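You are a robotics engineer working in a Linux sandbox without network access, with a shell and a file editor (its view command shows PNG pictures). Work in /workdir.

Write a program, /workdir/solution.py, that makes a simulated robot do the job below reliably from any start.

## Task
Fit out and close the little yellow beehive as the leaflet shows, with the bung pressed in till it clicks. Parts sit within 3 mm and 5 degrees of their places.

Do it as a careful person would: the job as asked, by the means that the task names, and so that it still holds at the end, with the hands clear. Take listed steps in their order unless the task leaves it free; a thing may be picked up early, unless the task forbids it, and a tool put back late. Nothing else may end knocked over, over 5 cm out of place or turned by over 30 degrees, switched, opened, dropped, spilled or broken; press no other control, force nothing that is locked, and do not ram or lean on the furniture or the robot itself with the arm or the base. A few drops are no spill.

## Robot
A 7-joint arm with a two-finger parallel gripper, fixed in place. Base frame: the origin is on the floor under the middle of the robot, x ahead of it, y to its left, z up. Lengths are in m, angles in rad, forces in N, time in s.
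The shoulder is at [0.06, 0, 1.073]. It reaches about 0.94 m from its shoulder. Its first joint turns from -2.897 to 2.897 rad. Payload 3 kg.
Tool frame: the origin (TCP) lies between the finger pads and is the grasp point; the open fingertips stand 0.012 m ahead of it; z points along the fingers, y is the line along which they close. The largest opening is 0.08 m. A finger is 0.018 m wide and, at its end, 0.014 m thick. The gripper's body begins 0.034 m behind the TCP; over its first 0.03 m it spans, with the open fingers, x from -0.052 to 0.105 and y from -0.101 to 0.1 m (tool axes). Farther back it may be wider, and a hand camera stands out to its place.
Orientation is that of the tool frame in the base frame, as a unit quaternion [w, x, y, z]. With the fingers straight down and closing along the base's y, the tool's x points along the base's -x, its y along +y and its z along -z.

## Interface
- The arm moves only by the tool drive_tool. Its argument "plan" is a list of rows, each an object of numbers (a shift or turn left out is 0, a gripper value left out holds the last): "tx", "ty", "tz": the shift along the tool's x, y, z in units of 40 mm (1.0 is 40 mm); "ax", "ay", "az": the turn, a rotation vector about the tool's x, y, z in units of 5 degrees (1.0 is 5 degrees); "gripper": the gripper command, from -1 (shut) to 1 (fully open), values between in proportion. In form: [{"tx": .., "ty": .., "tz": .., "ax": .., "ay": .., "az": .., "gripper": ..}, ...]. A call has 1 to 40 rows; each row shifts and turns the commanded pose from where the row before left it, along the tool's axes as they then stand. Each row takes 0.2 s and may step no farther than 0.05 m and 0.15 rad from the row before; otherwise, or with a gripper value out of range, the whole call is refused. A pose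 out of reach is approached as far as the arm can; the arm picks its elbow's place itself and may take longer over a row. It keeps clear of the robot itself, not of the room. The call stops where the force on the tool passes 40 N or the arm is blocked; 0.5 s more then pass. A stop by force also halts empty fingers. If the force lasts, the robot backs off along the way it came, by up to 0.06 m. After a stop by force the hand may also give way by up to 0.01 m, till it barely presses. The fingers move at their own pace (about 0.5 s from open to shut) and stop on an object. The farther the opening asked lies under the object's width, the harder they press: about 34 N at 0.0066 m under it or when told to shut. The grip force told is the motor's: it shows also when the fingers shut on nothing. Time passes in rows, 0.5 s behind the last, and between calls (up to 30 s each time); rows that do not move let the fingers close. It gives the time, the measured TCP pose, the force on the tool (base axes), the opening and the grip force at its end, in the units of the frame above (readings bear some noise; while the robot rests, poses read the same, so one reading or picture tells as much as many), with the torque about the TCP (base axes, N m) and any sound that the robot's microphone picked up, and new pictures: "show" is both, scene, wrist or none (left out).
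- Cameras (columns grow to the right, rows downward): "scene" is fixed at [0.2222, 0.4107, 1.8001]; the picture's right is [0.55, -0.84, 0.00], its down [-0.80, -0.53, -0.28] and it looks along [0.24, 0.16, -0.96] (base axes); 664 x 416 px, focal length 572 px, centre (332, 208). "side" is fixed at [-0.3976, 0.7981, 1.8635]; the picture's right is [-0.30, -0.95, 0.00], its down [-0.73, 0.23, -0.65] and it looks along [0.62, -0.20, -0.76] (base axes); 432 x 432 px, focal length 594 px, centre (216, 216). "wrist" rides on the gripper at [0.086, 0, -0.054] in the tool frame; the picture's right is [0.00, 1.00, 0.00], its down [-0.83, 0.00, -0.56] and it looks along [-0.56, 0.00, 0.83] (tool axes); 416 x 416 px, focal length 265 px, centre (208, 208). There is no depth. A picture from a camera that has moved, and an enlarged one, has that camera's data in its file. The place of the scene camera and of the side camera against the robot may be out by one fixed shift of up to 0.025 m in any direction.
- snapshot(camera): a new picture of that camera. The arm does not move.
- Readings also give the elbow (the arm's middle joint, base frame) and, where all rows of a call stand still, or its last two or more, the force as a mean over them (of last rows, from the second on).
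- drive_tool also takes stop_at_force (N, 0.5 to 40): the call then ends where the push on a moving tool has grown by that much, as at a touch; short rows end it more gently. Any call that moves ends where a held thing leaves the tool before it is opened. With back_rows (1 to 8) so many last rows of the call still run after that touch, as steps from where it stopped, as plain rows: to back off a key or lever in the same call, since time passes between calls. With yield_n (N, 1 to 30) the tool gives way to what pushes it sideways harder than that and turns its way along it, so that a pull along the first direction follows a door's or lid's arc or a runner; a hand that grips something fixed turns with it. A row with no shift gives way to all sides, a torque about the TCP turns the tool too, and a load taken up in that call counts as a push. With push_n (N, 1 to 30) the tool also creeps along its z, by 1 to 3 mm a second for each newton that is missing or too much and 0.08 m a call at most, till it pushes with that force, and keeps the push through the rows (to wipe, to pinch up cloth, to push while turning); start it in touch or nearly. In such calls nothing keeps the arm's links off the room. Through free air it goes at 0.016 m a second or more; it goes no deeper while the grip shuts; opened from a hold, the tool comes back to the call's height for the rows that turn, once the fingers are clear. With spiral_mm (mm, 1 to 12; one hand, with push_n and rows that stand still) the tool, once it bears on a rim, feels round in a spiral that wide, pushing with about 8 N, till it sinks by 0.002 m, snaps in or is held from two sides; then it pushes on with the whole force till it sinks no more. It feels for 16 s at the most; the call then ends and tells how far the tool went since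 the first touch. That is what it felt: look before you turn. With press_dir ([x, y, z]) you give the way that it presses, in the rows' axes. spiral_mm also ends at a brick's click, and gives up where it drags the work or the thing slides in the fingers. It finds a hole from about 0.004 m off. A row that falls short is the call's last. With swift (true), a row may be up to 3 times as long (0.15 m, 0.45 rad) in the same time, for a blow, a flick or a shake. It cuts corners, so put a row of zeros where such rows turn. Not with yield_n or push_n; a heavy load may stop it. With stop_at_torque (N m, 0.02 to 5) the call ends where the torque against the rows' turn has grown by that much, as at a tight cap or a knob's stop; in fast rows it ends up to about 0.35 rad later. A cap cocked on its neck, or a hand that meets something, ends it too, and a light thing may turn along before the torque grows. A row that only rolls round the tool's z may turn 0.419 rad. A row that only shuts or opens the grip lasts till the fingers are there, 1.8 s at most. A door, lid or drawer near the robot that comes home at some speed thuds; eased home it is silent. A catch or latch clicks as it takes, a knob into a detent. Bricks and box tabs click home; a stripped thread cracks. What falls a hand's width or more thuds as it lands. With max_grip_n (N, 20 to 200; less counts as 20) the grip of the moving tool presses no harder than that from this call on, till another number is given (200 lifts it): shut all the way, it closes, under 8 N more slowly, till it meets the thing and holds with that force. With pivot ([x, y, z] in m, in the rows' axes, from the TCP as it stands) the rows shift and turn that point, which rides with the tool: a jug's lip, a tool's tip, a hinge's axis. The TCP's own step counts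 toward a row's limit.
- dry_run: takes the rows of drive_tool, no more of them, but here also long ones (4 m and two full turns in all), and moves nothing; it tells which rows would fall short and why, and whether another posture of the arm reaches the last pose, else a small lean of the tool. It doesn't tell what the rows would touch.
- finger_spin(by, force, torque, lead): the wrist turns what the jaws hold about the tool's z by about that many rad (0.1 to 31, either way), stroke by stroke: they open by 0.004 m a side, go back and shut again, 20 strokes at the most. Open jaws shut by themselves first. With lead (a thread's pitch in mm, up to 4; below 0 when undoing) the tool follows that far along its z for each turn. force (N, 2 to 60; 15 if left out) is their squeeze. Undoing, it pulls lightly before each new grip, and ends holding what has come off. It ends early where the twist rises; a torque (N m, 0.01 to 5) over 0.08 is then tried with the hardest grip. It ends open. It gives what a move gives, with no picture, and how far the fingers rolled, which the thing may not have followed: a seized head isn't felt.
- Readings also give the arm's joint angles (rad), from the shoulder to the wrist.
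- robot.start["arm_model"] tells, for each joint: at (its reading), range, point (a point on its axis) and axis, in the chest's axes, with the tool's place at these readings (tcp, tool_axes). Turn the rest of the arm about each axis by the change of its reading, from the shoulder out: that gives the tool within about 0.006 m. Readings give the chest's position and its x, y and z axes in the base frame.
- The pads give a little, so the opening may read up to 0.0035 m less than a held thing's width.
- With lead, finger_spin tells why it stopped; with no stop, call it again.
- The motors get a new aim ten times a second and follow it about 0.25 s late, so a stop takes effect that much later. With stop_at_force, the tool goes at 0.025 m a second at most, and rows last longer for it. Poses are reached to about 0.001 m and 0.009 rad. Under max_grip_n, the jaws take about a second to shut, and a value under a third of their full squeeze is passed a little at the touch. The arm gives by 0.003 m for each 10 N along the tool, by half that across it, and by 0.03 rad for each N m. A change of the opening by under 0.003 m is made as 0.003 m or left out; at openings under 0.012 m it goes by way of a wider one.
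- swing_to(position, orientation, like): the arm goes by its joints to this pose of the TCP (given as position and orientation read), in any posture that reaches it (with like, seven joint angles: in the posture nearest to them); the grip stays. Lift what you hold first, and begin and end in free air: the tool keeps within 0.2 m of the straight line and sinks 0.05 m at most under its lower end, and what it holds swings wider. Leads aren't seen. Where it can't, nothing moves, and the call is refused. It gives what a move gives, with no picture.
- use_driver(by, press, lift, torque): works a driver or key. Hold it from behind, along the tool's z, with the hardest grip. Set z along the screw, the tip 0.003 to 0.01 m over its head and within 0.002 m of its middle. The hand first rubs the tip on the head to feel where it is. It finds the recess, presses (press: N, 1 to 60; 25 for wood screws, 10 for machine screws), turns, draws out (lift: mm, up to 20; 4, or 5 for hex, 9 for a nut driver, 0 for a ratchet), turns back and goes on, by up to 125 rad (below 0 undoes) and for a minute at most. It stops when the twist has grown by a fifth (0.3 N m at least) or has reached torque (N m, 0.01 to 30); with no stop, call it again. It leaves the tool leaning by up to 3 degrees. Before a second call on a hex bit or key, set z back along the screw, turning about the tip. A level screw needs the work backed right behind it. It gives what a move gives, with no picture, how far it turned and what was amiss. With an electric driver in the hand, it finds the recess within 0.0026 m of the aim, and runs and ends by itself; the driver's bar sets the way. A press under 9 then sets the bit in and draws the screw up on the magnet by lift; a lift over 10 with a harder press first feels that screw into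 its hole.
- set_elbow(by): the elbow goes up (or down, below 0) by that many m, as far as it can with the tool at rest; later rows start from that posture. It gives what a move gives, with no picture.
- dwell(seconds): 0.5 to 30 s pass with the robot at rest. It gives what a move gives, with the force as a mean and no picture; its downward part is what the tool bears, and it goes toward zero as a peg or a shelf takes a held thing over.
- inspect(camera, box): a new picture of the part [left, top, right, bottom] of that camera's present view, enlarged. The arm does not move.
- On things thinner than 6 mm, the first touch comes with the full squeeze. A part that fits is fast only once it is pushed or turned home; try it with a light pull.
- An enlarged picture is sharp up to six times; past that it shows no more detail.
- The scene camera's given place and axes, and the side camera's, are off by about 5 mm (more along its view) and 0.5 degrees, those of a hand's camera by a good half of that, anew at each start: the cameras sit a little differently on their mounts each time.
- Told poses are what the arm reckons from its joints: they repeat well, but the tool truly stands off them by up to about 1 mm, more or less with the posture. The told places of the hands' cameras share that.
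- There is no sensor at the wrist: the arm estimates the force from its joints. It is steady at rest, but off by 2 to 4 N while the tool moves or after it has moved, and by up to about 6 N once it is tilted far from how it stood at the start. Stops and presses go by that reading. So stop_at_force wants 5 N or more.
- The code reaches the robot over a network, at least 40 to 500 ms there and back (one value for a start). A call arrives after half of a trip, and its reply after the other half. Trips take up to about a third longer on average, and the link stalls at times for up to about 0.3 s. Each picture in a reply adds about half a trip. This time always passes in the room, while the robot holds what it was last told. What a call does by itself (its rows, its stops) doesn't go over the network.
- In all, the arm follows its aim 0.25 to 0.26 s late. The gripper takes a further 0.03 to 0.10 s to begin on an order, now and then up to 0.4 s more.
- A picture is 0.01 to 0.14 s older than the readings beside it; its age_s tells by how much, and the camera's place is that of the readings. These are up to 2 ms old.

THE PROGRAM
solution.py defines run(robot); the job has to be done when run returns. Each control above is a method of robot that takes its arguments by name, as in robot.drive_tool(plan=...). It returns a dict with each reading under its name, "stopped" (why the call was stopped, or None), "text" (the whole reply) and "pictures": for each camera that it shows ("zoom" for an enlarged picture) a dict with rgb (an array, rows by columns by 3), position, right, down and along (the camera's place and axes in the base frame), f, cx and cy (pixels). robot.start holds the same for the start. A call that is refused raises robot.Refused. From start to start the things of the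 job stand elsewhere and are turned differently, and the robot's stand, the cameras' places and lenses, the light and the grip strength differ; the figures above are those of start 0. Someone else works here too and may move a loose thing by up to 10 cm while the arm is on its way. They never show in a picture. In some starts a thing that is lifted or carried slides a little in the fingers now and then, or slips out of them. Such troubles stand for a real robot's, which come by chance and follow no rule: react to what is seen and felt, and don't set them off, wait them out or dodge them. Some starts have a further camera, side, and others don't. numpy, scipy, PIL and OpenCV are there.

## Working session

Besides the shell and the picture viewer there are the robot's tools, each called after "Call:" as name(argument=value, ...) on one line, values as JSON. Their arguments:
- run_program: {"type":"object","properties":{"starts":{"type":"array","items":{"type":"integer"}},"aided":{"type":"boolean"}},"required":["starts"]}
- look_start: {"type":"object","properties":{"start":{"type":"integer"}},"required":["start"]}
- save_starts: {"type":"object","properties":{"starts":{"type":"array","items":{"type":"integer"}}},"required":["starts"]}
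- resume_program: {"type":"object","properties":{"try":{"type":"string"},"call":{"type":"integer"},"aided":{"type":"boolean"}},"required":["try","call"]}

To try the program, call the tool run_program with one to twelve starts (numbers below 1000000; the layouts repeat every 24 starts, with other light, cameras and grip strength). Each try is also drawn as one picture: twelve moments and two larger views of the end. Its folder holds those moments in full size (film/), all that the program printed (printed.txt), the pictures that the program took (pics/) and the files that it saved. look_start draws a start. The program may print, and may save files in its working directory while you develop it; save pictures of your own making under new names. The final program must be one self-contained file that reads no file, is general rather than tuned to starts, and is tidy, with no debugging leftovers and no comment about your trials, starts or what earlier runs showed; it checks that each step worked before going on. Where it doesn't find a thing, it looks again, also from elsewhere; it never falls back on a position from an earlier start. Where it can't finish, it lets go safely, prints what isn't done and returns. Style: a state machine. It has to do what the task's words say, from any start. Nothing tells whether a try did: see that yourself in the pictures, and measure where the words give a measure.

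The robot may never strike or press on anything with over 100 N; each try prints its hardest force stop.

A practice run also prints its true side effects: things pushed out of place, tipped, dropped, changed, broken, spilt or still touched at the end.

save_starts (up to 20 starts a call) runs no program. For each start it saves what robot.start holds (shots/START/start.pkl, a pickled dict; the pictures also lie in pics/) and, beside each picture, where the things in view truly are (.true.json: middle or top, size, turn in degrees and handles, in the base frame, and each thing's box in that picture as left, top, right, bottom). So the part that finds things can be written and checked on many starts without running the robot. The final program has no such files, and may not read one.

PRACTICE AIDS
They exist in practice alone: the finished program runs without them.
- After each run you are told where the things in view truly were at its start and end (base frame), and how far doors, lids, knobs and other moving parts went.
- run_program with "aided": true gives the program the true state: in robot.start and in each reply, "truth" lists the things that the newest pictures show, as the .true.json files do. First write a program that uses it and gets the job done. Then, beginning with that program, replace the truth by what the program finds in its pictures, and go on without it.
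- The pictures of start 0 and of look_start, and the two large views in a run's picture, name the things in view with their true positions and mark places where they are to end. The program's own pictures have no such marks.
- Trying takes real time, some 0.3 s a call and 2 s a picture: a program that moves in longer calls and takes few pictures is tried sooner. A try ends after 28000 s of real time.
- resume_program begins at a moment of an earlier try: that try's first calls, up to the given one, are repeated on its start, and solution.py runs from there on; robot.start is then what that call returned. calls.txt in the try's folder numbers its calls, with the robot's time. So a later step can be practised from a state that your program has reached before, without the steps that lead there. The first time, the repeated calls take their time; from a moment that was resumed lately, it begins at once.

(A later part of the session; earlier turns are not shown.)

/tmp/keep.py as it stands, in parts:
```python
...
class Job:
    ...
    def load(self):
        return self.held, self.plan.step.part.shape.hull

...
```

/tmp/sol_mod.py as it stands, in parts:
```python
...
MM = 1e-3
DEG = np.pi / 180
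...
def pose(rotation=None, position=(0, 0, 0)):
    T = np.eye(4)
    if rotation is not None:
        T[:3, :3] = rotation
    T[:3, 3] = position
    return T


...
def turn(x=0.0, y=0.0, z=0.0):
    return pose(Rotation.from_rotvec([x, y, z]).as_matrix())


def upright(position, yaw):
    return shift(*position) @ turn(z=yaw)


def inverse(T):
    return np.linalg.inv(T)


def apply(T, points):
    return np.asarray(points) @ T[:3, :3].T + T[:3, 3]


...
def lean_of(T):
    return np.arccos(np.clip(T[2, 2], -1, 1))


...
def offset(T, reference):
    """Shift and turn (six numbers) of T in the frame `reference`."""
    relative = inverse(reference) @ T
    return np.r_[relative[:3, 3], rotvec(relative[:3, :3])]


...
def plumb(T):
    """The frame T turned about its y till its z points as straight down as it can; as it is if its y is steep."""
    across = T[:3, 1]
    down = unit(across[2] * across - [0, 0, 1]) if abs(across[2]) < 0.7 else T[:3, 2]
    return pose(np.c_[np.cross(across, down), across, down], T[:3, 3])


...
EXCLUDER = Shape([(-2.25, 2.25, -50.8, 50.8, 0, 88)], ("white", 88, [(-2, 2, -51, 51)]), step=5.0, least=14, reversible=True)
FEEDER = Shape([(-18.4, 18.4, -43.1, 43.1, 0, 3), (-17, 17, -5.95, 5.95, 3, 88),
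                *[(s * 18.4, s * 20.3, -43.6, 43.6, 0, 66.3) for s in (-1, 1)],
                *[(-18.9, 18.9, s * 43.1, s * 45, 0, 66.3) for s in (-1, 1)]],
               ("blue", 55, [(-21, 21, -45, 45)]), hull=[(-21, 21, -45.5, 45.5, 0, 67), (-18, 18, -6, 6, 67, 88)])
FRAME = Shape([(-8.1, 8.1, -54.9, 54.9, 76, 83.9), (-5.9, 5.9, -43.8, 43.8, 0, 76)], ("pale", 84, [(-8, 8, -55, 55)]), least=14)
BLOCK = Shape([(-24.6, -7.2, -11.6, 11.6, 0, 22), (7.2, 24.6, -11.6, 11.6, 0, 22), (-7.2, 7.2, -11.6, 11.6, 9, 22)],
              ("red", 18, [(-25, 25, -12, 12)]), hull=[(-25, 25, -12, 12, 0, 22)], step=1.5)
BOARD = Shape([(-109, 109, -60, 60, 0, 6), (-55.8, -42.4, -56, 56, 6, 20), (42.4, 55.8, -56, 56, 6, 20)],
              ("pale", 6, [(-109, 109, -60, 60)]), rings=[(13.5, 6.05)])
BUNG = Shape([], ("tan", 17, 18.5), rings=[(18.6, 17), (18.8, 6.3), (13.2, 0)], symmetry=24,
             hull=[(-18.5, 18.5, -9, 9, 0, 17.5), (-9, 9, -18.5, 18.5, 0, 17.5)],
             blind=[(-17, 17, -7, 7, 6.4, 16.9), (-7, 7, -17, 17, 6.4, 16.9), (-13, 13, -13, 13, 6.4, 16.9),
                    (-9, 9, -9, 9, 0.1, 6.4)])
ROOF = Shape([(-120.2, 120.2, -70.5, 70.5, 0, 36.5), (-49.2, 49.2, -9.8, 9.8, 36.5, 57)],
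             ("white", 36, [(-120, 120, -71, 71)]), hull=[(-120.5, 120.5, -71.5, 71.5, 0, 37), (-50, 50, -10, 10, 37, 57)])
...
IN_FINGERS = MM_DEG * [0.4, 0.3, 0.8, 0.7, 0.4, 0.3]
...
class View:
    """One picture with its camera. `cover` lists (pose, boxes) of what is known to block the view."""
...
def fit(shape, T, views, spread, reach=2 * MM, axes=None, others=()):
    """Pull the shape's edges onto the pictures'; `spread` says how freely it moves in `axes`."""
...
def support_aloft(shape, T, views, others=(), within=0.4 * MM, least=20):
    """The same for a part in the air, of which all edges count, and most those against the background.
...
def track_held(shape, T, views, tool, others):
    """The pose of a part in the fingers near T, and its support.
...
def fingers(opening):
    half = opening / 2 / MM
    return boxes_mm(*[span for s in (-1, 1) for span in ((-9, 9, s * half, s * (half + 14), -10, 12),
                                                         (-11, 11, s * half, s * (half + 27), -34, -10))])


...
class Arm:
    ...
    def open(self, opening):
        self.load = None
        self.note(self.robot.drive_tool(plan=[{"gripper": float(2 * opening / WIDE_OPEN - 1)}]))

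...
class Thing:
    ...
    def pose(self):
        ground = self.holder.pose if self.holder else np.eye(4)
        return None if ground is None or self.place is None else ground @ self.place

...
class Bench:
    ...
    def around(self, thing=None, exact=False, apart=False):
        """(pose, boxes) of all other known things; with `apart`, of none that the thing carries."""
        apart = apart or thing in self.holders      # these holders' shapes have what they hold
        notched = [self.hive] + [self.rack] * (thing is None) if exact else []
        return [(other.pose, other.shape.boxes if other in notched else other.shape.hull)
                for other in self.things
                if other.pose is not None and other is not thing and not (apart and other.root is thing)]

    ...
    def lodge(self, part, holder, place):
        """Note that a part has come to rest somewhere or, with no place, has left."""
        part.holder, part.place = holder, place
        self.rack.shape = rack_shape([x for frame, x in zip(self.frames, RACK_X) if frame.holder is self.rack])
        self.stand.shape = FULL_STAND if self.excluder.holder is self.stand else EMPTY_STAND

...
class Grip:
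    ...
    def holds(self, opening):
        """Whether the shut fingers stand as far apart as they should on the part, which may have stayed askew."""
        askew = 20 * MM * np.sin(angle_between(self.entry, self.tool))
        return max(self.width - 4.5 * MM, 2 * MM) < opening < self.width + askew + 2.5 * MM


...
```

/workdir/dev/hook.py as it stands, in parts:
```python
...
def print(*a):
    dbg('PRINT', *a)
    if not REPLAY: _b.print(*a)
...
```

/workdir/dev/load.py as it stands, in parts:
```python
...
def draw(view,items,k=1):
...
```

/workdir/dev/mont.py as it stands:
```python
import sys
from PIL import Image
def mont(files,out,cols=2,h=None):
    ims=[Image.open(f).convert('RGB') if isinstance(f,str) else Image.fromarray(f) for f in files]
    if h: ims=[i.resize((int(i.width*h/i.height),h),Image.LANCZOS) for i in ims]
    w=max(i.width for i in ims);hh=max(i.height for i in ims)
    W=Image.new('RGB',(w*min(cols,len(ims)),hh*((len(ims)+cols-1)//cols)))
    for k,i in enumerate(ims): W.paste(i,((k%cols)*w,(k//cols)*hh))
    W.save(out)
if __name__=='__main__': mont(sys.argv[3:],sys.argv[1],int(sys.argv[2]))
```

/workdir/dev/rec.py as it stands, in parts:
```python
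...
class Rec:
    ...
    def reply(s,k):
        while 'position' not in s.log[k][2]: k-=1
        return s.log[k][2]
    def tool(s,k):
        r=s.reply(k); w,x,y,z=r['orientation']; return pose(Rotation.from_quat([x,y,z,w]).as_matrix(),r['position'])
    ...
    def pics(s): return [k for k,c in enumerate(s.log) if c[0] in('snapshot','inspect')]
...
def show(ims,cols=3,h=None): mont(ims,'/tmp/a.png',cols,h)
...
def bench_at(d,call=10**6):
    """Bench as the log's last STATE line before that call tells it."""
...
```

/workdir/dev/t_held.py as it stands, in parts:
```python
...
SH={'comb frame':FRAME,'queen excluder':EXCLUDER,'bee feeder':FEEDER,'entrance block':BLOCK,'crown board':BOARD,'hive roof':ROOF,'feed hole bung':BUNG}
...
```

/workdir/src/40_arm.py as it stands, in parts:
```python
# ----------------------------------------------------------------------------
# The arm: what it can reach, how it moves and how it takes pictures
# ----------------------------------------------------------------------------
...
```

```bash
cd /workdir/dev; grep -n "entrance block" ../runs/041_start102/log.txt | grep -v STATE | head -5; awk '/== CHOOSE entrance block/,/== CHOOSE crown/' ../runs/041_start102/log.txt | grep -v STATE | cut -c1-150 | grep -v "STOP touch"
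```

```text
16:[19] find entrance block True 0.877
30:[19]   at entrance block (array([0.7042, 0.5064, 0.739 ]), np.float64(-37.0))
67:[66] find entrance block False 0.560
92:[121] find entrance block False 0.560
107:[136] find entrance block False 0.560
[312] == CHOOSE entrance block
[312] == MAKE_ROOM entrance block
[312] CLEARING! frame holder [-533.   -3.   19.    0.    0.   -0.]
[312] == GLANCE frame holder
[317] == CHOOSE frame holder
[317] plan 0.681 [  0.8 -54.   93.1] tilt -8 entry [ 0.  0.  0.  0. -0. -0.] drop 0.000
[317] == LOCATE frame holder
[317] travel 26 [378. 170. 170.]
[319] find entrance block False 0.560
[319] find bung False 0.560
[321] follow frame holder 0.825 [ 0.   0.1  0.2  0.   0.  -0. ] seen 0.672
[321] == GRASP frame holder
[323] follow frame holder 0.828 [ 0.1  0.  -0.2  0.   0.   0. ] seen 0.558
[332] at grasp [-0.21  0.25 -0.05  0.13 -0.17  0.31] [-0.9  0.4  3.1]
[333] shut 11.900 [-0.05  0.25  0.03  0.13 -0.17  0.31] [-1.   0.4  2.7]
[334] == CARRY frame holder
[334] travel 62 [134. 215. 141.]
[337] == INSERT frame holder
[339] held 0.797 [-0.2 -0.2 -0.2 -0.1 -0.  -0.1]
[339] adjust crown board 0.000 [ 0. -0.  0. -0.  0. -0.]
[346] mouth True [ 0.1 -0.  10.  -0.   0.1 -0.1]
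[347]    STOP stopped in row 9: the force on the tool changed by as much as was asked; the commanded pose now lies on the row's line, as far along as 
[347] down False [-0.5 -0.3  0.7  0.1  0.1 -0.2] [ 1.7  0.4 -0.1]
[347] == RELEASE frame holder
[349] == CHECK frame holder
[349] travel 23 [224. 224. 275.]
[352] adjust crown board 0.465 [-0.1  0.3  0.3 -0.  -0.  -0. ]
[352] follow crown board 0.788 [-0.1  0.3  0.4 -0.  -0.  -0. ] seen 0.274
[352] CHECK frame holder 0.843 [-0.6  0.2 -0.2  0.1 -0.  -0. ] rival 0.856 [-0.4 -0.4  0.1 -0.1 -0.  -0.1]
[352] == GLANCE entrance block
[359] == CHOOSE entrance block
[359] plan 3.948 [ 1.8 -4.1 21.7] tilt 48 entry [-0. -0.  0.  0.  0. -0.] drop 0.000 STAGING [226.  50.  -0.  -0.  -0.  90.] lean 0.000
[359] == LOCATE entrance block
[359] travel 73 [378. 170. 170.]
[364] follow entrance block 1.000 [ 1.1 -0.3  0.1 -0.  -0.   0.2] seen 1.000
[364] == GRASP entrance block
[366] follow entrance block 1.000 [-0.1 -0.1  0.2 -0.  -0.   0.1] seen 1.000
[372] at grasp [-0.11 -0.17  0.08 -0.03 -0.02 -0.25] [1.3 0.1 2.2]
[373] shut 54.400 [-0.11 -0.17  0.08 -0.03 -0.02 -0.25] [1.4 0.1 2.2]
[374] == CARRY entrance block
[374] travel 44 [43. 49. 50.]
[375]    STOP stopped in row 29: the held thing left the tool; the commanded pose is now the measured one [0.5869, 0.4526, 0.7866] [2.2, 0.1, 1.5]
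[375] SLIPPED [245.  88.  25.]
[375] == SLIPPED entrance block
[376] == RECOVER entrance block
[384] HUNT entrance block [[[0.90582, -0.41803, -0.06891, 0.58505], [0.42283, 0.90221, 0.085, 0.45366], [0.02664, -0.10613, 0.994, 0.76453]], [[0.7102
[384] travel 35 [378. 180. 180.]
[386] adjust hive body 0.931 [ 0.5  0.9 -0.1  0.  -0.   0.1]
[386] travel 23 [180. 180. 180.]
[388] adjust hive body 0.975 [-0.4 -0.5  0.1  0.   0.  -0.1]
[388] travel 23 [180. 180. 180.]
[390] adjust hive body 0.801 [-0.5 -0.1  0.2 -0.   0.1  0. ]
[390]    cand -0.124 0.268 0.003355 0.014 0.400 [0.209 0.632 0.785] 24
[390]    cand -0.194 0.263 0.03955 0.011 0.500 [0.206 0.644 0.793] 148
[390]    cand 0.095 0.200 -0.0183 0.044 0.100 [0.208 0.641 0.8  ] 145
[390]    cand 0.258 0.240 0.006744 0.037 0.000 [0.197 0.652 0.798] 31
[390]    cand -0.099 0.193 0.00892 0.036 0.312 [0.196 0.653 0.796] 148
[390]    cand 0.173 0.236 0.02667 0.037 0.100 [0.191 0.657 0.792] 167
[390]    cand 0.158 0.165 -0.02533 0.064 0.000 [0.208 0.633 0.788] 1
[390]    cand -0.102 0.083 -0.0747 -0.033 0.100 [0.207 0.644 0.795] 178
[390]    cand -0.002 0.196 -0.05496 -0.143 0.100 [0.207 0.64  0.803] 178
[390]    cand 0.100 0.147 -0.03094 -0.055 0.000 [0.197 0.651 0.797] 2
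[390]    cand -0.039 0.109 -0.02815 -0.065 0.100 [0.197 0.652 0.798] 178
[390]    cand -0.038 0.103 -0.04834 0.026 0.100 [0.191 0.658 0.79 ] 180
[390]    cand -0.012 0.041 -0.08624 0.114 0.000 [0.196 0.632 0.789] 88
[390]    cand -0.089 0.050 -0.0748 0.117 0.100 [0.196 0.632 0.79 ] 179
[390]    cand 0.033 0.075 -0.0762 0.113 0.000 [0.196 0.632 0.789] 92
[390]    cand -0.015 0.030 -0.08026 0.118 0.000 [0.197 0.632 0.79 ] 1
[390]    cand -0.034 0.056 -0.0722 -0.062 0.000 [0.2   0.63  0.803] 88
[390]    cand -0.131 0.058 -0.0766 -0.041 0.100 [0.2   0.628 0.801] 177
[390]    cand -0.155 0.055 -0.09033 -0.063 0.100 [0.192 0.64  0.803] 175
[390]    cand -0.173 0.049 -0.0836 -0.127 0.100 [0.201 0.629 0.806] 177
[390]    singly 0.240 [0.21683563954088353, 0.37209302325581395, 0.15280054454730757]
[390] FOUND! 0.240 0.037 [-166.1  -45.9   49.1  -45.5   13.9  172.6] middle [0.1967 0.6524 0.7978] lean 30.855
[390] travel 27 [180. 170. 170.]
[393] travel 23 [170. 170. 170.]
[395] travel 42 [170. 170. 170.]
[399]    cand 1.321 0.887 0.394 0.132 0.000 [0.608 0.446 0.75 ] 0
[399]    cand 0.986 0.684 0.3628 0.132 0.100 [0.608 0.446 0.75 ] 179
[399]    cand 0.797 0.521 0.2727 0.135 0.038 [0.608 0.446 0.75 ] 88
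[399]    cand 0.834 0.550 0.248 0.134 0.004 [0.608 0.446 0.75 ] 94
[399]    cand 0.250 0.339 0.0981 -0.010 0.185 [0.609 0.445 0.764] 113
[399]    cand 0.206 0.353 0.10016 -0.018 0.241 [0.612 0.444 0.764] 113
[399]    cand 1.313 0.879 0.3945 0.132 0.000 [0.608 0.446 0.75 ] 0
[399]    cand 0.992 0.688 0.364 0.132 0.100 [0.608 0.446 0.75 ] 180
[399]    cand 0.773 0.534 0.2178 0.140 0.021 [0.608 0.447 0.749] 90
[399]    cand 0.808 0.546 0.2231 0.132 0.000 [0.608 0.446 0.75 ] 90
[399]    cand -0.068 0.132 -0.06195 0.033 0.148 [0.61  0.445 0.761] 91
[399]    cand 0.062 0.108 -0.06046 0.047 0.000 [0.612 0.444 0.763] 91
[399]    cand 1.329 0.891 0.399 0.133 0.000 [0.608 0.446 0.75 ] 0
[399]    cand 0.964 0.673 0.3513 0.134 0.100 [0.608 0.446 0.75 ] 180
[399]    cand 0.500 0.448 0.1671 0.106 0.146 [0.609 0.446 0.748] 90
[399]    cand 0.757 0.534 0.2097 0.141 0.029 [0.608 0.447 0.749] 90
[399]    cand 0.021 0.087 -0.09705 0.103 0.000 [0.6   0.452 0.764] 90
[399]    cand 0.086 0.127 -0.05865 0.096 0.011 [0.6   0.452 0.763] 90
[399]    cand 0.134 0.126 -0.02292 0.103 0.000 [0.6   0.452 0.763] 90
[399]    cand 0.035 0.091 -0.08246 0.089 0.000 [0.599 0.452 0.766] 90
[399]    cand -0.008 0.063 -0.07385 -0.489 -0.150 [0.585 0.454 0.776] 0
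[399]    cand -0.024 0.076 -0.0682 -0.106 0.000 [0.584 0.455 0.754] 0
[399]    singly 0.891 [0.8684136274529481, 0.89531751861856, 0.8804030431504389]
[399] FOUND! 0.891 0.133 [ 265.9   97.8   -0.4   -0.2   -0.3 -154.1] middle [0.6078 0.4463 0.75  ] lean 0.278
[399] == CHOOSE entrance block
[399] plan 4.212 [ -0.  -10.1  27.4] tilt 20 entry [ 0.  0.  0.  0. -0.  0.] drop 0.000
[399] == LOCATE entrance block
[399] travel 30 [170. 170. 170.]
[401] find hive body False 0.560
[401] find bung False 0.560
[403] follow entrance block 1.000 [-0.  -0.2  0.  -0.   0.  -0. ] seen 1.000
[403] == GRASP entrance block
[405] follow entrance block 0.997 [ 0.1  0.   0.2  0.  -0.   0.1] seen 1.000
[412] at grasp [-0.21 -0.29  0.1   0.23 -0.32  0.04] [ 2.3 -1.1  2.8]
[413] shut 49.000 [-0.21 -0.29  0.1   0.23 -0.32  0.04] [ 2.3 -0.9  2.8]
[414] == CARRY entrance block
[414] travel 79 [ 49. 157. 151.]
[417] == INSERT entrance block
[420] HELD1 0.861 [ 0.9  0.1  0.3  0.  -4.8 -0. ]
[420] follow hive body 0.893 [-0.3 -0.7  0.1  0.1 -0.  -0.1] seen 0.398
[423] held 0.923 [ 1.1  0.   0.7  0.4 -4.7  0. ]
[423] follow hive body 0.973 [-0.1  0.2 -0.  -0.  -0.  -0. ] seen 0.407
[433] mouth True [-0.3 -0.7  7.8 -0.1  0.  -0.1]
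[434]    STOP stopped in row 4: the force on the tool changed by as much as was asked; the commanded pose now lies on the row's line, as far along as 
[434] down False [-0.4 -0.7  3.3 -0.1  0.  -0.1] [1.3 0.7 1.2]
[436] held 0.000 [ 1.1  0.   0.7  0.4 -4.7  0. ]
[436] INSERT FAILED 3.306
[438] == INSERT entrance block
[441] held 0.918 [ 1.  -0.1  0.4  0.6 -4.7  0.1]
[441] follow hive body 0.958 [ 0.1 -0.1 -0.   0.  -0.   0. ] seen 0.407
[443]    STOP stopped in row 2: the force on the tool changed by as much as was asked; the commanded pose now lies on the row's line, as far along as 
[443] mouth False [-0.1  0.4 13.8 -0.2  0.2  0. ]
[443] down False [-0.1  0.4 13.8 -0.2  0.2  0. ] [-0.4 -1.1  0.8]
[445] held 0.000 [ 1.  -0.1  0.4  0.6 -4.7  0.1]
[445] INSERT FAILED 13.792
[447] == INSERT entrance block
[450] held 0.948 [ 1.1 -0.2  0.3  0.5 -4.7  0.1]
[450] follow hive body 0.925 [-0.2  0.1  0.1  0.  -0.   0. ] seen 0.420
[456] mouth True [ 0.5 -0.1  8.  -0.2  0.2 -0. ]
[457]    STOP stopped in row 4: the force on the tool changed by as much as was asked; the commanded pose now lies on the row's line, as far along as 
[457] down False [ 0.4 -0.1  6.3 -0.1  0.  -0.1] [ 0.7 -0.6  0.5]
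[459] held 0.000 [ 1.1 -0.2  0.3  0.5 -4.7  0.1]
[459] INSERT FAILED 6.254
[461] == INSERT entrance block
[464] held 0.950 [ 1.2 -0.1  0.7  0.5 -4.8  0.1]
[464] follow hive body 0.889 [ 0.1  0.4 -0.2  0.  -0.  -0. ] seen 0.466
[471] mouth True [-1.1  0.   7.7 -0.1 -0.1 -0.1]
[472]    STOP stopped in row 4: the force on the tool changed by as much as was asked; the commanded pose now lies on the row's line, as far along as 
[472] down False [-1.1  0.3  6.6 -0.2  0.  -0.1] [2.  2.  2.5]
[474] held 0.000 [ 1.2 -0.1  0.7  0.5 -4.8  0.1]
[474] INSERT FAILED 6.560
[476] == INSERT entrance block
[479] held 0.950 [ 1.1  0.1  1.   0.3 -4.8  0. ]
[479] follow hive body 0.919 [ 0.1 -0.1 -0.1 -0.   0.  -0. ] seen 0.410
[481]    STOP stopped in row 2: the force on the tool changed by as much as was asked; the commanded pose now lies on the row's line, as far along as 
[481] mouth False [ 0.2  0.3 12.9 -0.2 -0.1 -0. ]
[481] down False [ 0.2  0.3 12.9 -0.2 -0.1 -0. ] [ 1.6 -1.4  2. ]
[483] held 0.000 [ 1.1  0.1  1.   0.3 -4.8  0. ]
[483] INSERT FAILED 12.898
[485] == INSERT entrance block
[488] HELD1 0.932 [ 1.7  0.1  1.6  0.3 -9.9  0. ]
[488] follow hive body 0.925 [-0.1  0.   0.1  0.  -0.  -0. ] seen 0.459
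[492] held 0.922 [ 1.6  0.2  1.4  0.2 -9.9 -0.1]
[492] adjust hive body 0.939 [ 0.1 -0.1  0.1 -0.  -0.   0. ]
[500] mouth True [ 0.2 -0.9  7.7 -0.  -0.3 -0.1]
[501]    STOP stopped in row 5: the force on the tool changed by as much as was asked; the commanded pose now lies on the row's line, as far along as 
[501] down False [ 0.3 -0.6  3.5 -0.  -0.3 -0.1] [-0.5  1.   1.2]
[503] held 0.000 [ 1.6  0.2  1.4  0.2 -9.9 -0.1]
[503] == RELEASE entrance block
[505] == CHECK entrance block
[505] travel 36 [162. 162. 170.]
[508] follow hive body 0.833 [-0.2  0.1  0.2 -0.   0.   0. ] seen 0.689
[508] CHECK entrance block 0.634 [-0.7  0.9  0.  -0.   0.   0.1] rival 0.709 [-0.1 -3.4  3.  -6.   0.  -0.1]
[508] travel 23 [170. 170. 170.]
[510] follow hive body 0.883 [-0.1 -0.2 -0.1 -0.1  0.1  0. ] seen 0.736
[510] CHECK entrance block 0.477 [ 0.3  0.6  0.  -0.   0.   0.3] rival 0.651 [-0.3 -3.1  2.  -6.5  0.1  0.1]
[510] travel 54 [170. 170. 170.]
[513] follow hive body 0.767 [-0.2  0.2 -0.3  0.  -0.  -0. ] seen 0.434
[513] CHECK entrance block 0.454 [ 0.6  0.5  0.  -0.   0.   0.2] rival 0.513 [-0.3 -3.1  2.  -6.7 -0.7 -0.2]
[513] == GLANCE frame holder
[519] == CHOOSE frame holder
[519] plan 0.823 [  0.8 -54.   93.1] tilt -8 entry [ 0.  0.  0.  0. -0. -0.] drop 0.000
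[519] == LOCATE frame holder
[519] travel 33 [378. 184. 184.]
[521] find hive body False 0.560
[523] follow frame holder 0.791 [ 0.1 -0.3  0.3  0.   0.  -0. ] seen 0.656
[523] == GRASP frame holder
[525] follow frame holder 0.785 [-0.2  0.2  0.2  0.   0.  -0. ] seen 0.550
[532] at grasp [-0.12 -0.01  0.39  0.01  0.46  0.06] [-0.1  0.8  3.9]
[533] shut 11.900 [-0.15  0.06 -0.31  0.01  0.46  0.06] [-0.5 -0.2  3.5]
[534] == CARRY frame holder
[534] travel 62 [140. 218. 137.]
[538] == INSERT frame holder
[540] held 0.777 [ 0.1 -0.1  0.3 -0.  -0.1 -0.1]
[550] mouth True [ 0.7 -0.4  9.  -0.2 -0.2 -0.2]
[551]    STOP stopped in row 8: the force on the tool changed by as much as was asked; the commanded pose now lies on the row's line, as far along as 
[551] down False [ 0.4 -0.5  0.2 -0.1 -0.2 -0.2] [-0.1 -1.3  2.5]
[551] == RELEASE frame holder
[553] == CHECK frame holder
[553] travel 23 [204. 204. 256.]
[555] CHECK frame holder 0.896 [ 0.2 -0.2 -0.   0.  -0.  -0.1] rival 0.898 [ 0.2 -0.1 -0.1  0.1 -0.1 -0.1]
[555] == GLANCE crown board
[562] == CHOOSE crown board
```

```bash
cd /workdir/dev; cat > /tmp/x.py <<'E'
import glob,re
for f in sorted(glob.glob('/workdir/runs/0[34]*/log.txt')):
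    part=None; out=[]; tilt=None
    for l in open(f):
        m=re.match(r'\[\d+\] == \w+ (.*)',l)
        if m: part=m[1]
        if part!='entrance block': continue
        m=re.match(r'\[\d+\] plan \S+ \[([^\]]*)\] tilt (\S+)',l)
        if m: out.append('P(%s t%s%s)'%(','.join(m[1].split()[1:]),m[2],' S' if 'STAGING' in l else ''))
        m=re.match(r'\[\d+\] mouth (\w+)',l)
        if m: mouth=m[1][0]
        m=re.match(r'\[\d+\] down (\w+) \[([^\]]*)\]',l)
        if m: out.append(mouth+m[1][0]+'(%s)'%','.join(m[2].split()[:4]))
    if out: print(f.split('/')[-2][:13],' '.join(out)[:210])
E
python /tmp/x.py | tail -60
```

```text
032_start37 P(-5.2,23.9 t32) TF(-0.3,0.,0.,0.1)
032_start38 P(0.,21.8 t28 S) TF(5.7,2.3,5.,0.5) P(0.,20.6 t12 S) P(-10.4,27.6 t24)
033_start2 P(-6.8,23.8 t28) TF(-0.5,0.5,-0.2,-0.)
033_start38 P(0.,22. t36 S) TF(-0.6,0.,0.4,0.3) P(-10.1,27.4 t20) TF(0.2,0.6,0.4,0.5)
033_start39 P(-5.5,24. t36) P(-5.5,24. t36) P(-5.5,24. t36) P(-6.8,23.8 t27) TF(-0.4,-0.3,0.9,-0.2)
034_start10 P(0.,20.6 t-12 S) TF(-0.3,-0.3,0.8,0.2) P(-10.1,27.4 t20) TF(-0.4,0.2,-0.2,0.)
034_start11 P(-12.4,27.6 t24) TF(0.4,0.3,5.5,-0.2) TF(-0.5,-0.3,-0.2,-0.1)
034_start12 P(-10.4,27.6 t24) TF(0.2,-0.2,-0.4,-0.4)
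034_start36 P(-10.4,27.6 t24) TF(-0.,-0.7,0.3,-0.4)
034_start4 P(-2.4,21.6 t4 S) TF(0.1,-0.3,1.4,0.) P(-10.1,27.4 t20) P(0.,19. t0 S) TF(-0.2,0.4,0.4,-0.2) P(-10.1,27.4 t20) TF(-0.5,0.3,6.3,0.) TF(-0.4,0.2,6.5,-0.1) TF(0.8,-0.1,0.5,-0.2)
034_start6 P(-4.1,21.7 t48 S) TF(0.2,-0.4,1.4,-0.) P(-6.8,23.8 t28) TF(-0.1,0.3,-0.7,0.4)
035_start10 P(0.,21. t-16 S) TF(-0.,0.1,0.1,0.1) P(-10.1,27.4 t20) TF(0.,-0.3,3.2,0.) TF(-0.2,-0.4,3.3,-0.1) TF(0.6,-0.6,6.4,-0.3) TF(-1.2,-1.2,6.3,-0.4) TF(-0.1,1.,0.3,-0.3)
035_start49 P(-10.4,27.6 t24) TF(-0.3,0.1,-0.1,-0.1)
035_start53 P(-3.8,21.9 t44 S) TF(0.5,-0.4,0.1,0.2) P(-10.4,27.6 t24) TF(-0.7,-0.1,6.5,0.2) TF(-0.2,0.2,0.5,0.1)
035_start55 P(-10.1,27.4 t20) TF(0.3,-0.8,0.5,0.2)
035_start56 P(0.,21.6 t24 S) TF(0.6,0.4,0.3,0.3) P(-6.8,23.8 t28) TF(0.3,-0.1,-0.,0.4)
035_start57 P(-5.9,24. t40 S) TF(0.2,0.,0.,0.3) P(-10.1,27.4 t20) TF(-0.1,0.3,1.1,0.1)
036_start48 P(-8.8,23.8 t28) P(0.,22. t40 S) TF(-0.3,0.,1.3,-0.5) P(-12.1,27.4 t20) TF(0.,1.,0.1,0.)
036_start50 P(-6.8,23.8 t28) P(-6.8,23.8 t28) TF(0.7,0.5,0.6,0.1)
036_start51 P(-6.8,23.8 t28) P(-6.8,23.8 t28) TF(0.,-0.2,0.7,0.2)
036_start59 P(-12.4,27.6 t24) P(0.,21. t-16 S) TF(0.6,-0.6,0.7,0.2) P(-6.8,23.8 t28) P(-6.8,23.8 t28)
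036_start60 P(-8.4,23.6 t24) P(-12.4,27.6 t24) TF(-0.6,0.6,5.7,0.1) TF(0.3,-0.4,0.2,0.2)
036_start61 P(-8.8,23.8 t28)
036_start62 P(0.,22. t36 S) P(0.,21.4 t20 S) P(0.1,27.4 t-16 S) TF(-0.3,-0.3,1.7,-0.6) P(-10.1,27.4 t20) TF(0.6,0.4,0.5,0.6)
037_start61 P(-4.,10.6 t-7 S) TF(-0.2,-1.5,-0.6,-0.4) P(7.6,13.5 t-17 S) TF(0.1,-0.,1.,-0.2) P(-8.8,23.8 t28) TF(0.2,0.,1.2,0.2)
039_start73 P(-12.4,27.6 t24) P(-3.,13.7 t42 S) P(-5.2,27.9 t-3 S)
039_start78 P(-4.1,21.7 t48 S) P(-10.1,27.4 t20) TF(0.2,0.4,0.3,-0.2)
039_start79 P(-10.1,27.4 t20) P(-12.4,27.6 t24) TF(0.4,0.1,-0.2,0.1)
039_start81 P(-5.9,24. t40 S) P(-5.5,24. t36 S) TF(0.5,-0.2,0.5,0.4) P(-9.7,27. t16) TF(-0.2,-0.3,0.5,0.)
039_start82 P(0.,21. t-16 S)
039_start87 P(-12.1,27.4 t20) TF(-0.,-0.1,0.2,0.1)
040_start100 P(-0.8,20.1 t8 S) TF(-0.1,0.4,-0.2,0.3) P(-10.1,27.4 t20) TF(-0.5,0.1,0.9,-0.2)
040_start101 P(-3.8,21.9 t44 S) P(7.3,11. t-24 S) TF(-0.2,0.9,-0.7,0.2) P(7.6,13.5 t-19 S) TF(-0.1,0.,0.6,-0.2) P(-5.2,23.9 t32) FF(0.5,0.6,29.6,0.2) FF(-0.6,0.6,23.3,-0.) FF(1.7,0.3,38.7,-0.1) FF(-1.4,0.6,23.1,-0.1) FF(-1.
040_start96 P(-8.8,23.8 t28) TF(-0.2,0.1,0.,0.1)
040_start97 P(-12.4,27.6 t24) FF(-1.8,0.5,25.2,0.2) TF(2.6,-1.9,10.,-0.5) FF(0.5,0.5,48.6,-1.1) FF(-1.,-4.,57.3,-1.4) TF(-0.1,-0.4,4.5,-1.7) TF(-0.2,-3.3,9.3,-2.2)
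040_start98 P(-6.8,23.8 t28) TF(0.3,-0.1,0.3,-0.1)
040_start99 P(-6.8,23.8 t28) TF(-0.5,-0.5,0.1,-0.1)
041_start102 P(-4.1,21.7 t48 S) P(-10.1,27.4 t20) TF(-0.4,-0.7,3.3,-0.1) FF(-0.1,0.4,13.8,-0.2) TF(0.4,-0.1,6.3,-0.1) TF(-1.1,0.3,6.6,-0.2) FF(0.2,0.3,12.9,-0.2) TF(0.3,-0.6,3.5,-0.)
041_start103 P(-10.1,27.4 t20) TF(0.3,-0.2,-0.7,0.1)
041_start104 P(0.,19. t0 S) TF(-0.4,-0.4,0.2,0.1) P(-12.1,27.4 t20) TF(-0.4,0.3,0.1,0.)
041_start105 P(-5.9,24. t40 S) TF(-0.1,-0.1,0.7,0.4) P(-10.1,27.4 t20) TF(-0.1,0.4,4.4,-0.2) TF(0.,0.5,0.9,0.3)
041_start106 P(0.,21. t-16 S) TF(0.6,0.5,0.4,-0.2) P(-10.1,27.4 t20) TF(0.6,-0.1,0.9,0.1)
041_start107 P(-12.4,27.6 t24) TF(0.4,-0.5,0.2,-0.1)
041_start97 P(-12.1,27.4 t20) TF(-0.7,-0.5,0.3,-0.3)
```

```bash
cd /workdir/dev; cat t_held.py; echo ------; cat t_slide.py; echo -----; cat load.py; echo ----; cat slides.py; ls ../runs/*/rec00.pkl | wc -l; df -h /workdir | tail -1; ./rng 041_start103 180 250 130
```

```text
from slides import *
SH={'comb frame':FRAME,'queen excluder':EXCLUDER,'bee feeder':FEEDER,'entrance block':BLOCK,'crown board':BOARD,'hive roof':ROOF,'feed hole bung':BUNG}
def heldpics(r):
    for name,k,j,t in holds(r):
        yield name,k,j,[i for i in r.pics() if k<i<j]
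if __name__=='__main__':
    r=Rec('018_start2'); ims=[]
    for name,k,j,ps in list(heldpics(r))[:3]:
        print(name,k,j,ps)
        ims+= [r.img(ps[2]),r.img(ps[3])]
    show(ims,3,400)
------
from rec import *
r=Rec('032_start39')
ims=[]
for k0,k in ((84,91),(203,210)):
    ks=[i for i in range(k-12,k) if r.log[i][0]=='drive_tool' and r.log[i][1]['plan'][0].get('gripper')==-1.0][-1]
    t0=r.truth(ks,'bee feeder')[0]; t=r.truth(k,'bee feeder')[0]
    def P(t): return upright((*t['centre'][:2],t['centre'][2]-0.044),np.radians(t['yaw']))
    print(t0,t)
    for sp in (0,1,2,3):
        held=inverse(r.tool(ks))@P(t0)@turn(z=sp*np.pi/2)
        T=r.tool(k)@held
        views=[r.view(k-1),r.view(k)]
        b=bench_at('032_start39',k); b.lodge(b.feeder,None,None)
        G,back=track_held(FEEDER,T,views,r.tool(k),b.around(exact=True))
        print(sp,'found',np.round(offset(G,T)/MM_DEG,1),back,'true',np.round(offset(P(t)@turn(z=sp*np.pi/2),T)/MM_DEG,1))
-----
import glob,sys
_src='def dbg(*a):\n    if VERBOSE[0]: print(*[("%.3f"%x) if isinstance(x,float) else x for x in a])\nVERBOSE=[True]\n'+''.join(open(f).read() for f in sorted(glob.glob('/workdir/src/*.py')))
open('/tmp/sol_mod.py','w').write(_src)
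sys.path.insert(0,'/tmp')
from sol_mod import *
from mont import mont
import pickle,json,time
np.set_printoptions(precision=4,suppress=True,linewidth=200)
def draw(view,items,k=1):
    im=np.clip(view.image,0,255).astype(np.uint8).copy()
    if k!=1: im=cv2.resize(im,None,fx=k,fy=k,interpolation=cv2.INTER_CUBIC)
    for it in items:
        o=Outline(it[0],it[1],view,it[2] if len(it)>2 else ())
        if not len(o.points): continue
        m,w=o.measure(0.8*MM)
        for u,mm,ww,sc in zip(o.pixels,m,w,o.scale):
            ok=ww>0.1 and abs(mm)<max(.6*MM*sc,.9)
            y,x=int(u[1]*k),int(u[0]*k); im[y:y+(k>1)+1,x:x+(k>1)+1]=(0,255,0) if ok else (255,0,255)
    return im
----
from rec import *
NAMES=['comb frame','queen excluder','bee feeder','entrance block','crown board','hive roof','feed hole bung']
def holds(r):
    k=0
    while k<len(r.log):
        c=r.log[k]
        if c[0]=='drive_tool' and c[1]['plan'][0].get('gripper')==-1.0 and c[2]['width']>0.002:
            p=np.array(c[2]['position']); t=min([t for t in c[2]['truth'] if t['name'] in NAMES],key=lambda t:np.linalg.norm(np.array([*t['centre'][:2],t['foot_top_z'][1]])-p)*(0.3 if 'crown' in t['name'] else 1))
            j=k+1
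            while j<len(r.log) and not(r.log[j][0]=='drive_tool' and ('gripper' in r.log[j][1]['plan'][0] or r.log[j][2]['width']<0.5*c[2]['width'])): j+=1
            yield t['name'],k,j,t
            k=j
        else: k+=1
if __name__=='__main__':
 for p in sys.argv[1:]:
  for d in sorted(glob.glob('/workdir/runs/%s*'%p)):
    r=Rec(d); out=[]
    for name,k,j,t in holds(r):
        rel0=apply(inverse(r.tool(k)),t['centre']); last=rel0; ev=[]
        for i in range(k+1,j):
            if r.log[i][0]!='drive_tool': continue
            ts=[x for x in r.log[i][2]['truth'] if x['name']==name]
            if not ts: continue
            x=min(ts,key=lambda x:np.linalg.norm(apply(inverse(r.tool(i)),x['centre'])-last)); rel=apply(inverse(r.tool(i)),x['centre'])
            if np.linalg.norm(rel-last)>2.2*MM: ev.append('%d(+%d):%s t%d'%(i,i-k,np.round((rel-rel0)/MM).astype(int),x['tilt'])); last=rel
        if j<len(r.log) and 'gripper' not in r.log[j][1]['plan'][0]: ev.append('OUT %d(+%d)'%(j,j-k))
        if ev: out.append(name.split()[-1]+' '+' '.join(ev[:4]))
    print(d.split('/')[-1],' | '.join(out))
66
/dev/vda        252G  6.8G   75G   9% /
[187] shut 15.400 [-0.04 -0.11 0.39 -0.07 0.39 -0.28] [-0.6 0.6 1. ]
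[193] HELD1 0.775 [-1.2 -0.1 8.9 0.1 -7.5 -0.1]
[193] follow hive body 0.978 [ 0.1 0.2 -0.1 0 0 0 ] seen 0.720
[197] held 0.777 [-1.2 -0.1 8.9 0.1 -7.6 0 ]
[197] follow hive body 0.961 [ 0.1 0 0 0. 0 0 ] seen 0.711
[200] held 0.753 [-1.1 -0.1 9. 0.1 -7.6 0 ]
[200] follow hive body 0.955 [-0.1 0.2 -0.2 0 0. 0 ] seen 0.648
[200] INSERT FAILED 74.315
[205] held 0.714 [-0.9 -0.2 8. 0.1 -7.6 0 ]
[205] follow hive body 0.934 [0 0.2 0.3 0 0 0 ] seen 0.654
[205] INSERT FAILED 73.332
[210] held 0.672 [-0.8 -0.2 8. 0.1 -7.6 0 ]
[210] follow hive body 0.975 [ 0.1 -0.1 -0.2 0 0. 0 ] seen 0.654
[210] INSERT FAILED 72.258
[215] held 0.703 [-0.3 -0.1 7. 0.1 -7.7 0 ]
[215] follow hive body 0.975 [0 0 0 0. 0 -0.] seen 0.654
[215] INSERT FAILED 73.288
[220] HELD1 0.712 [-2.7 0 7.7 0.1 -7.7 0 ]
[220] follow hive body 0.968 [ 0 0 0.4 0 0. 0 ] seen 0.661
[223] held 0.727 [-2.5 0 7.7 0 -7.7 0.1]
[223] follow hive body 0.969 [ 0.2 -0.1 -0.2 0 0 0 ] seen 0.664
[223] INSERT FAILED 71.827
[228] held 0.756 [-2.4 0.1 7.8 0 -7.7 0.1]
[228] follow hive body 0.947 [-0.2 0.2 0 0. 0 0 ] seen 0.664
[228] INSERT FAILED 72.948
[230] == PUT_BACK comb frame 2
[235] HELD1 0.776 [ 0.4 0.1 13.1 0 -5.6 0 ]
[235] follow frame holder 0.932 [-0.3 0.1 -0.5 0 0 0. ] seen 0.675
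[239] HELD1 0.764 [ 3.4 0 15. 0.1 -3.6 -0.1]
[239] follow frame holder 0.934 [ 0.2 -0.1 -0.2 0 0 0 ] seen 0.705
[243] HELD1 0.794 [ 1.9 0 11.8 0.1 -4.6 -0.1]
[243] follow frame holder 0.939 [-0.3 0 0.1 0 0 0 ] seen 0.795
```

```bash
cd /workdir/dev; cat > mkheld.py <<'E'
# data set of held parts with the truth, from aided runs
from t_held import *
out=[]
for d in sorted(glob.glob('/workdir/runs/03*')):
    if not glob.glob(d+'/rec00.pkl'): continue
    r=Rec(d)
    if not r.log[0][2].get('truth'): continue
    try:
      for name,k,j,t in holds(r):
        sh=SH[name]
        if sh not in (FRAME,ROOF,BLOCK,EXCLUDER,FEEDER,BOARD,BUNG) or t['tilt']>1.5: continue
        ps=[i for i in r.pics() if k<i<j]
        if not ps: continue
        ps=[i for i in ps if i<=ps[0]+1]
        ts=[x for x in r.log[ps[0]][2]['truth'] if x['name']==name]
        P=upright((*t['centre'][:2],t['foot_top_z'][0]),np.radians(t['yaw']))
        y=r.tool(k)[:3,1]
        # long axis convention
        cands=[P,P@turn(z=np.pi/2)]
        w=r.log[k][2]['width']
        ax={FRAME:0,EXCLUDER:0,FEEDER:1,BOARD:0,ROOF:1,BUNG:0,BLOCK:0 if w>0.04 else 1}[sh]
        P=max(cands,key=lambda P:abs(P[:3,ax]@y))
        T=r.tool(ps[0])@inverse(r.tool(k))@P
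        if not ts: continue
        x=min(ts,key=lambda x:np.linalg.norm(x['centre']-apply(T,sh.middle)))
        b=bench_at(d.split('/')[-1],k)
        th=min([q for q in b.things if q.shape is sh and q.pose is not None],key=lambda q:np.linalg.norm(q.pose[:3,3]-P[:3,3])); b.lodge(th,None,None)
        out.append(dict(run=d.split('/')[-1],call=ps[0],name=name,T=T,tool=r.tool(ps[0]),width=r.reply(ps[0])['width'],mount=r.mount,pics=[list(r.log[i][2]['pictures'].values())[0] for i in ps],others=b.around(exact=True),true=x))
    except Exception as e: print(d,repr(e))
pickle.dump(out,open('/workdir/dev/held.pkl','wb')); print(len(out))
E
time python mkheld.py; ls -la held.pkl
```

```text
281
-rw-r--r-- 1 agent agent 259762988 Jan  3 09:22 held.pkl
real	1m28.008s
user	1m25.689s
sys	0m2.137s
```

```bash
cd /workdir/dev; cat > t_held2.py <<'E'
from rec import *
from t_held import SH
import sol_mod
D=pickle.load(open('/workdir/dev/held.pkl','rb'))
def views(d): return [View(p,d['mount'],[(d['tool'],fingers(d['width']+2*MM)+[[-1.5*MM],[1.5*MM]]*np.array([1,0,1]))]) for p in d['pics']]
for name in sys.argv[1:]:
    E=[]; t0=time.time()
    for d in D:
        if name not in d['name']: continue
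        sh=SH[d['name']]; ax=plumb(d['tool'])[:3,:3]
        G,b=track_held(sh,d['T'],views(d),d['tool'],d['others'])
        if b<0.45: G=d['T']
        true=(d['true']['centre']-apply(d['T'],sh.middle))@ax/MM; err=(apply(G,sh.middle)-d['true']['centre'])@ax/MM
        e=[err[0],err[2],lean_of(G)/DEG-d['true']['tilt']]; E.append(e)
        if np.linalg.norm(true)>2.5 or np.abs(e).max()>1.5 or abs(lean_of(d['T'])/DEG-d['true']['tilt'])>1.5: print(d['run'],d['call'],'true',np.round(true[[0,2]],1),round(d['true']['tilt'],1),'nom %.1f'%(lean_of(d['T'])/DEG),'| err',np.round(e,1),'%.2f'%b)
    E=np.array(E); print('==',name,len(E),'mean',E.mean(0).round(2),'rms',np.sqrt((E**2).mean(0)).round(2),'t %.2f'%((time.time()-t0)/len(E)))
E
python t_held2.py frame block roof excluder feeder board bung
```

```text
032_start37 191 true [-0.4  0.1] 0 nom 0.3 | err [-0.1 -1.7  0.3] 0.87
034_start10 143 true [-0.4 -1. ] 0 nom 0.0 | err [-1.6  2.1  0.1] 0.90
034_start36 224 true [ 1.1 -0.1] 3 nom 0.3 | err [-0.5  4.9  1.2] 0.60
034_start4 238 true [0.8 2. ] 0 nom 0.4 | err [ 1.5 -5.2  0.8] 0.71
034_start6 201 true [-0.7 10.3] 1 nom 0.5 | err [-0.5  0.2 -0.1] 0.92
034_start6 249 true [0.4 0. ] 0 nom 0.4 | err [ 0.3 -4.1  0.8] 0.74
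034_start6 295 true [0.5 3.8] 0 nom 0.1 | err [0.1 2.5 0.2] 0.67
035_start10 134 true [-0.  -0.8] 1 nom 1.0 | err [-1.9  0.9  0.1] 0.91
035_start49 259 true [ 1.1 -1.2] 0 nom 0.4 | err [ 3.1 -8.   0.7] 0.54
035_start55 179 true [-1.  -0.7] 0 nom 0.2 | err [-0.7  4.8  0.4] 0.71
035_start55 226 true [-0.5 -0.7] 2 nom 0.2 | err [ 0.4  0.1 -1.6] 0.67
035_start57 227 true [-1.6  1.8] 4 nom 0.4 | err [-1.2 -1.  -3. ] 0.66
036_start48 351 true [-0.1  0.2] 0 nom 0.1 | err [-0.1  1.7  0.2] 0.72
036_start50 177 true [ 1.6 -0.1] 2 nom 0.2 | err [-0.2 -1.1  0.4] 0.95
036_start60 362 true [ 1.4 -1.4] 0 nom 0.3 | err [-1.1  4.4  0.7] 0.67
036_start61 129 true [0.5 2.6] 0 nom 0.1 | err [-0.6 -1.5  0.1] 0.62
036_start61 220 true [ 2.  -0.5] 3 nom 0.2 | err [ 0.2 -1.6  0.2] 0.69
039_start78 234 true [-0.1 -0.4] 2 nom 1.4 | err [ 0.9 -4.2 -0.4] 0.78
039_start79 142 true [ 0.7 -0.7] 1 nom 0.3 | err [ 0.5 -5.3 -0.6] 0.53
039_start79 305 true [-0.5  2.9] 0 nom 0.1 | err [ 0.7 -2.9  0.2] 0.53
039_start79 353 true [-0.2  4.3] 1 nom 2.7 | err [0.1 2.6 1.6] 0.46
039_start81 238 true [ 0.1 -0. ] 2 nom 2.3 | err [-2.1  5.9 -0. ] 0.56
039_start81 329 true [ 0.7 -1.5] 1 nom 0.3 | err [-0.7  1.6 -0.3] 0.88
039_start82 140 true [ 1.3 -0.8] 0 nom 0.1 | err [-0.6 -1.5  0.4] 0.65
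039_start82 287 true [ 0.1 -0.2] 0 nom 0.5 | err [ 1.4 -5.7  0.8] 0.51
039_start82 332 true [-0.4 -0.2] 0 nom 0.0 | err [ 0.3 -1.6  0.3] 0.76
039_start87 132 true [-0.5 -0.7] 0 nom 0.2 | err [-0.3  2.8  0.3] 0.71
== frame 120 mean [-0.01 -0.14  0.13] rms [0.65 1.77 0.53] t 0.44
034_start10 309 true [ 1.6 -0.1] 0 nom 0.6 | err [-2.5  1.1  0.5] 0.74
034_start11 356 true [-0.3  0.9] 0 nom 0.1 | err [ 0.1 -1.8  0.4] 0.72
034_start6 422 true [1.6 2.4] 3 nom 0.7 | err [ 0.7 -2.2 -2.3] 0.57
036_start48 556 true [-26.9  20.1] 0 nom 0.1 | err [ 26.9 -20.1   0.1] 0.13
== block 38 mean [ 0.62 -0.85  0.1 ] rms [4.4  3.36 0.55] t 0.39
034_start36 553 true [0.4 0. ] 0 nom 0.3 | err [ 1.6 -2.4  0.3] 0.46
034_start6 606 true [0.4 0.4] 0 nom 0.4 | err [-1.2 -2.3  0.9] 0.48
== roof 23 mean [-0.03 -0.42  0.3 ] rms [0.9  0.88 0.37] t 0.31
032_start37 48 true [0.9 0.2] 0 nom 1.2 | err [-0.8  2.3  1.1] 0.53
== excluder 1 mean [-0.79  2.26  1.14] rms [0.79 2.26 1.14] t 0.58
032_start39 90 true [ 0.1 14.3] 0 nom 0.1 | err [0.3 0.7 0.3] 0.84
032_start39 209 true [-2.  18.5] 1 nom 0.5 | err [ 0.   0.1 -0.3] 0.85
033_start38 118 true [-0.7 -0. ] 0 nom 0.1 | err [-0.4  2.   0.1] 0.67
036_start62 361 true [-543.9   37.7] 0 nom 0.5 | err [543.9 -37.7   0.5] 0.00
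== feeder 34 mean [16.09 -0.85  0.3 ] rms [93.28  6.5   0.39] t 0.64
034_start12 352 true [-0.3 -0.1] 0 nom 0.2 | err [-0.9  1.9  0.3] 0.64
034_start12 487 true [ 2.6 45. ] 0 nom 0.5 | err [ -2.6 -45.    0.5] 0.04
034_start36 461 true [-0.5  0. ] 0 nom 0.4 | err [ 1.3 -2.2  0.8] 0.58
034_start4 554 true [-1.   0.1] 0 nom 0.1 | err [-0.2  0.6  1.8] 0.46
034_start6 350 true [532.4  39.3] 0 nom 0.3 | err [-532.4  -39.     0.2] 0.48
034_start6 476 true [-533.7   -0.6] 0 nom 0.1 | err [533.7   0.6   0.1] 0.04
035_start10 577 true [-1.5 44.5] 0 nom 0.3 | err [  1.5 -44.5   0.3] 0.03
035_start49 349 true [ 0.6 -0.2] 0 nom 0.4 | err [ 0.4 -2.7  0.4] 0.60
035_start53 340 true [514.   34.6] 0 nom 0.3 | err [-514.   -34.6    0.3] 0.40
035_start53 469 true [-512.4    0.7] 0 nom 0.3 | err [512.4  -0.7   0.3] 0.04
036_start48 922 true [ 6.4 20.6] 0 nom 0.1 | err [ -6.4 -20.6   0.1] 0.00
036_start59 318 true [-506.2   -1.3] 0 nom 0.1 | err [506.2   1.3   0.1] 0.17
036_start60 582 true [-0.2 -0.2] 0 nom 0.1 | err [-0.7  2.2  1.4] 0.59
036_start62 483 true [543.5  -0.1] 0 nom 0.1 | err [-543.5    0.1    0.1] 0.10
039_start78 398 true [532.4  42.1] 0 nom 0.2 | err [-532.4  -42.1    0.2] 0.38
039_start78 526 true [-535.9   -0.7] 0 nom 0.1 | err [535.9   0.7   0.1] 0.02
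== board 40 mean [-1.11 -5.5   0.34] rms [235.45  14.96   0.49] t 0.27
034_start12 394 true [-0.  -0.1] 1 nom 0.2 | err [-0.   1.7 -0.6] 0.61
034_start36 501 true [ 1.3 -0.2] 1 nom 0.4 | err [-2.3  0.2 -0.4] 0.52
034_start4 595 true [ 0.5 -0.5] 0 nom 0.4 | err [-2.5  0.5  0.6] 0.60
035_start10 483 true [ 0.2 -0. ] 2 nom 0.7 | err [-0.3  2.2 -1.4] 0.77
036_start48 682 true [28.8 22.9] 0 nom 0.1 | err [-28.8 -22.9   0.1] 0.00
036_start48 801 true [-3.9 22.4] 0 nom 0.0 | err [ 10.2 -29.9   5.4] 0.50
036_start48 846 true [ 0.7 -0.6] 3 nom 1.1 | err [ 1.  -2.4  0.6] 0.74
036_start50 467 true [2.6 1.2] 0 nom 0.8 | err [-0.3  1.5  0.9] 0.63
039_start81 604 true [0.1 6.4] 1 nom 2.6 | err [-1.1  1.4  1.5] 0.65
== bung 25 mean [-1.24 -1.93  0.16] rms [6.18 7.6  1.27] t 0.50
```

```bash
cd /workdir/dev; cat > /tmp/x.py <<'E'
import sys; sys.argv=sys.argv[:1]
from t_held2 import *
ims=[]
for run,call in (('034_start36',224),('035_start49',259),('039_start79',142)):
    d=[d for d in D if d['run']==run and d['call']==call][0]; V=views(d)
    P=fit(FRAME,d['T'],V,IN_FINGERS,1.2*MM,plumb(d['tool']),d['others'])
    G,b=track_held(FRAME,d['T'],V,d['tool'],d['others'])
    print(support_aloft(FRAME,P,V,d['others']),b,np.arcsin(d['tool'][2,0])/DEG,offset(d['tool'],d['T'])[:3]/MM)
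    ims+=[np.clip(V[1].image,0,255).astype(np.uint8),draw(V[1],[(FRAME,P)]),draw(V[1],[(FRAME,G)])]
show(ims,3,416)
E
PYTHONPATH=.:$PYTHONPATH python /tmp/x.py
```

```text
0.19216424773353677 0.6005150645390442 8.130077235537591 [ 0.5939 -0.3838 81.5   ]
0.257767865969999 0.5365214178818678 0.2555345144970164 [-1.7835 -0.8882 85.3   ]
0.30142124011457305 0.5320745428567589 12.253140961710837 [-0.7508  0.535  91.9   ]
```

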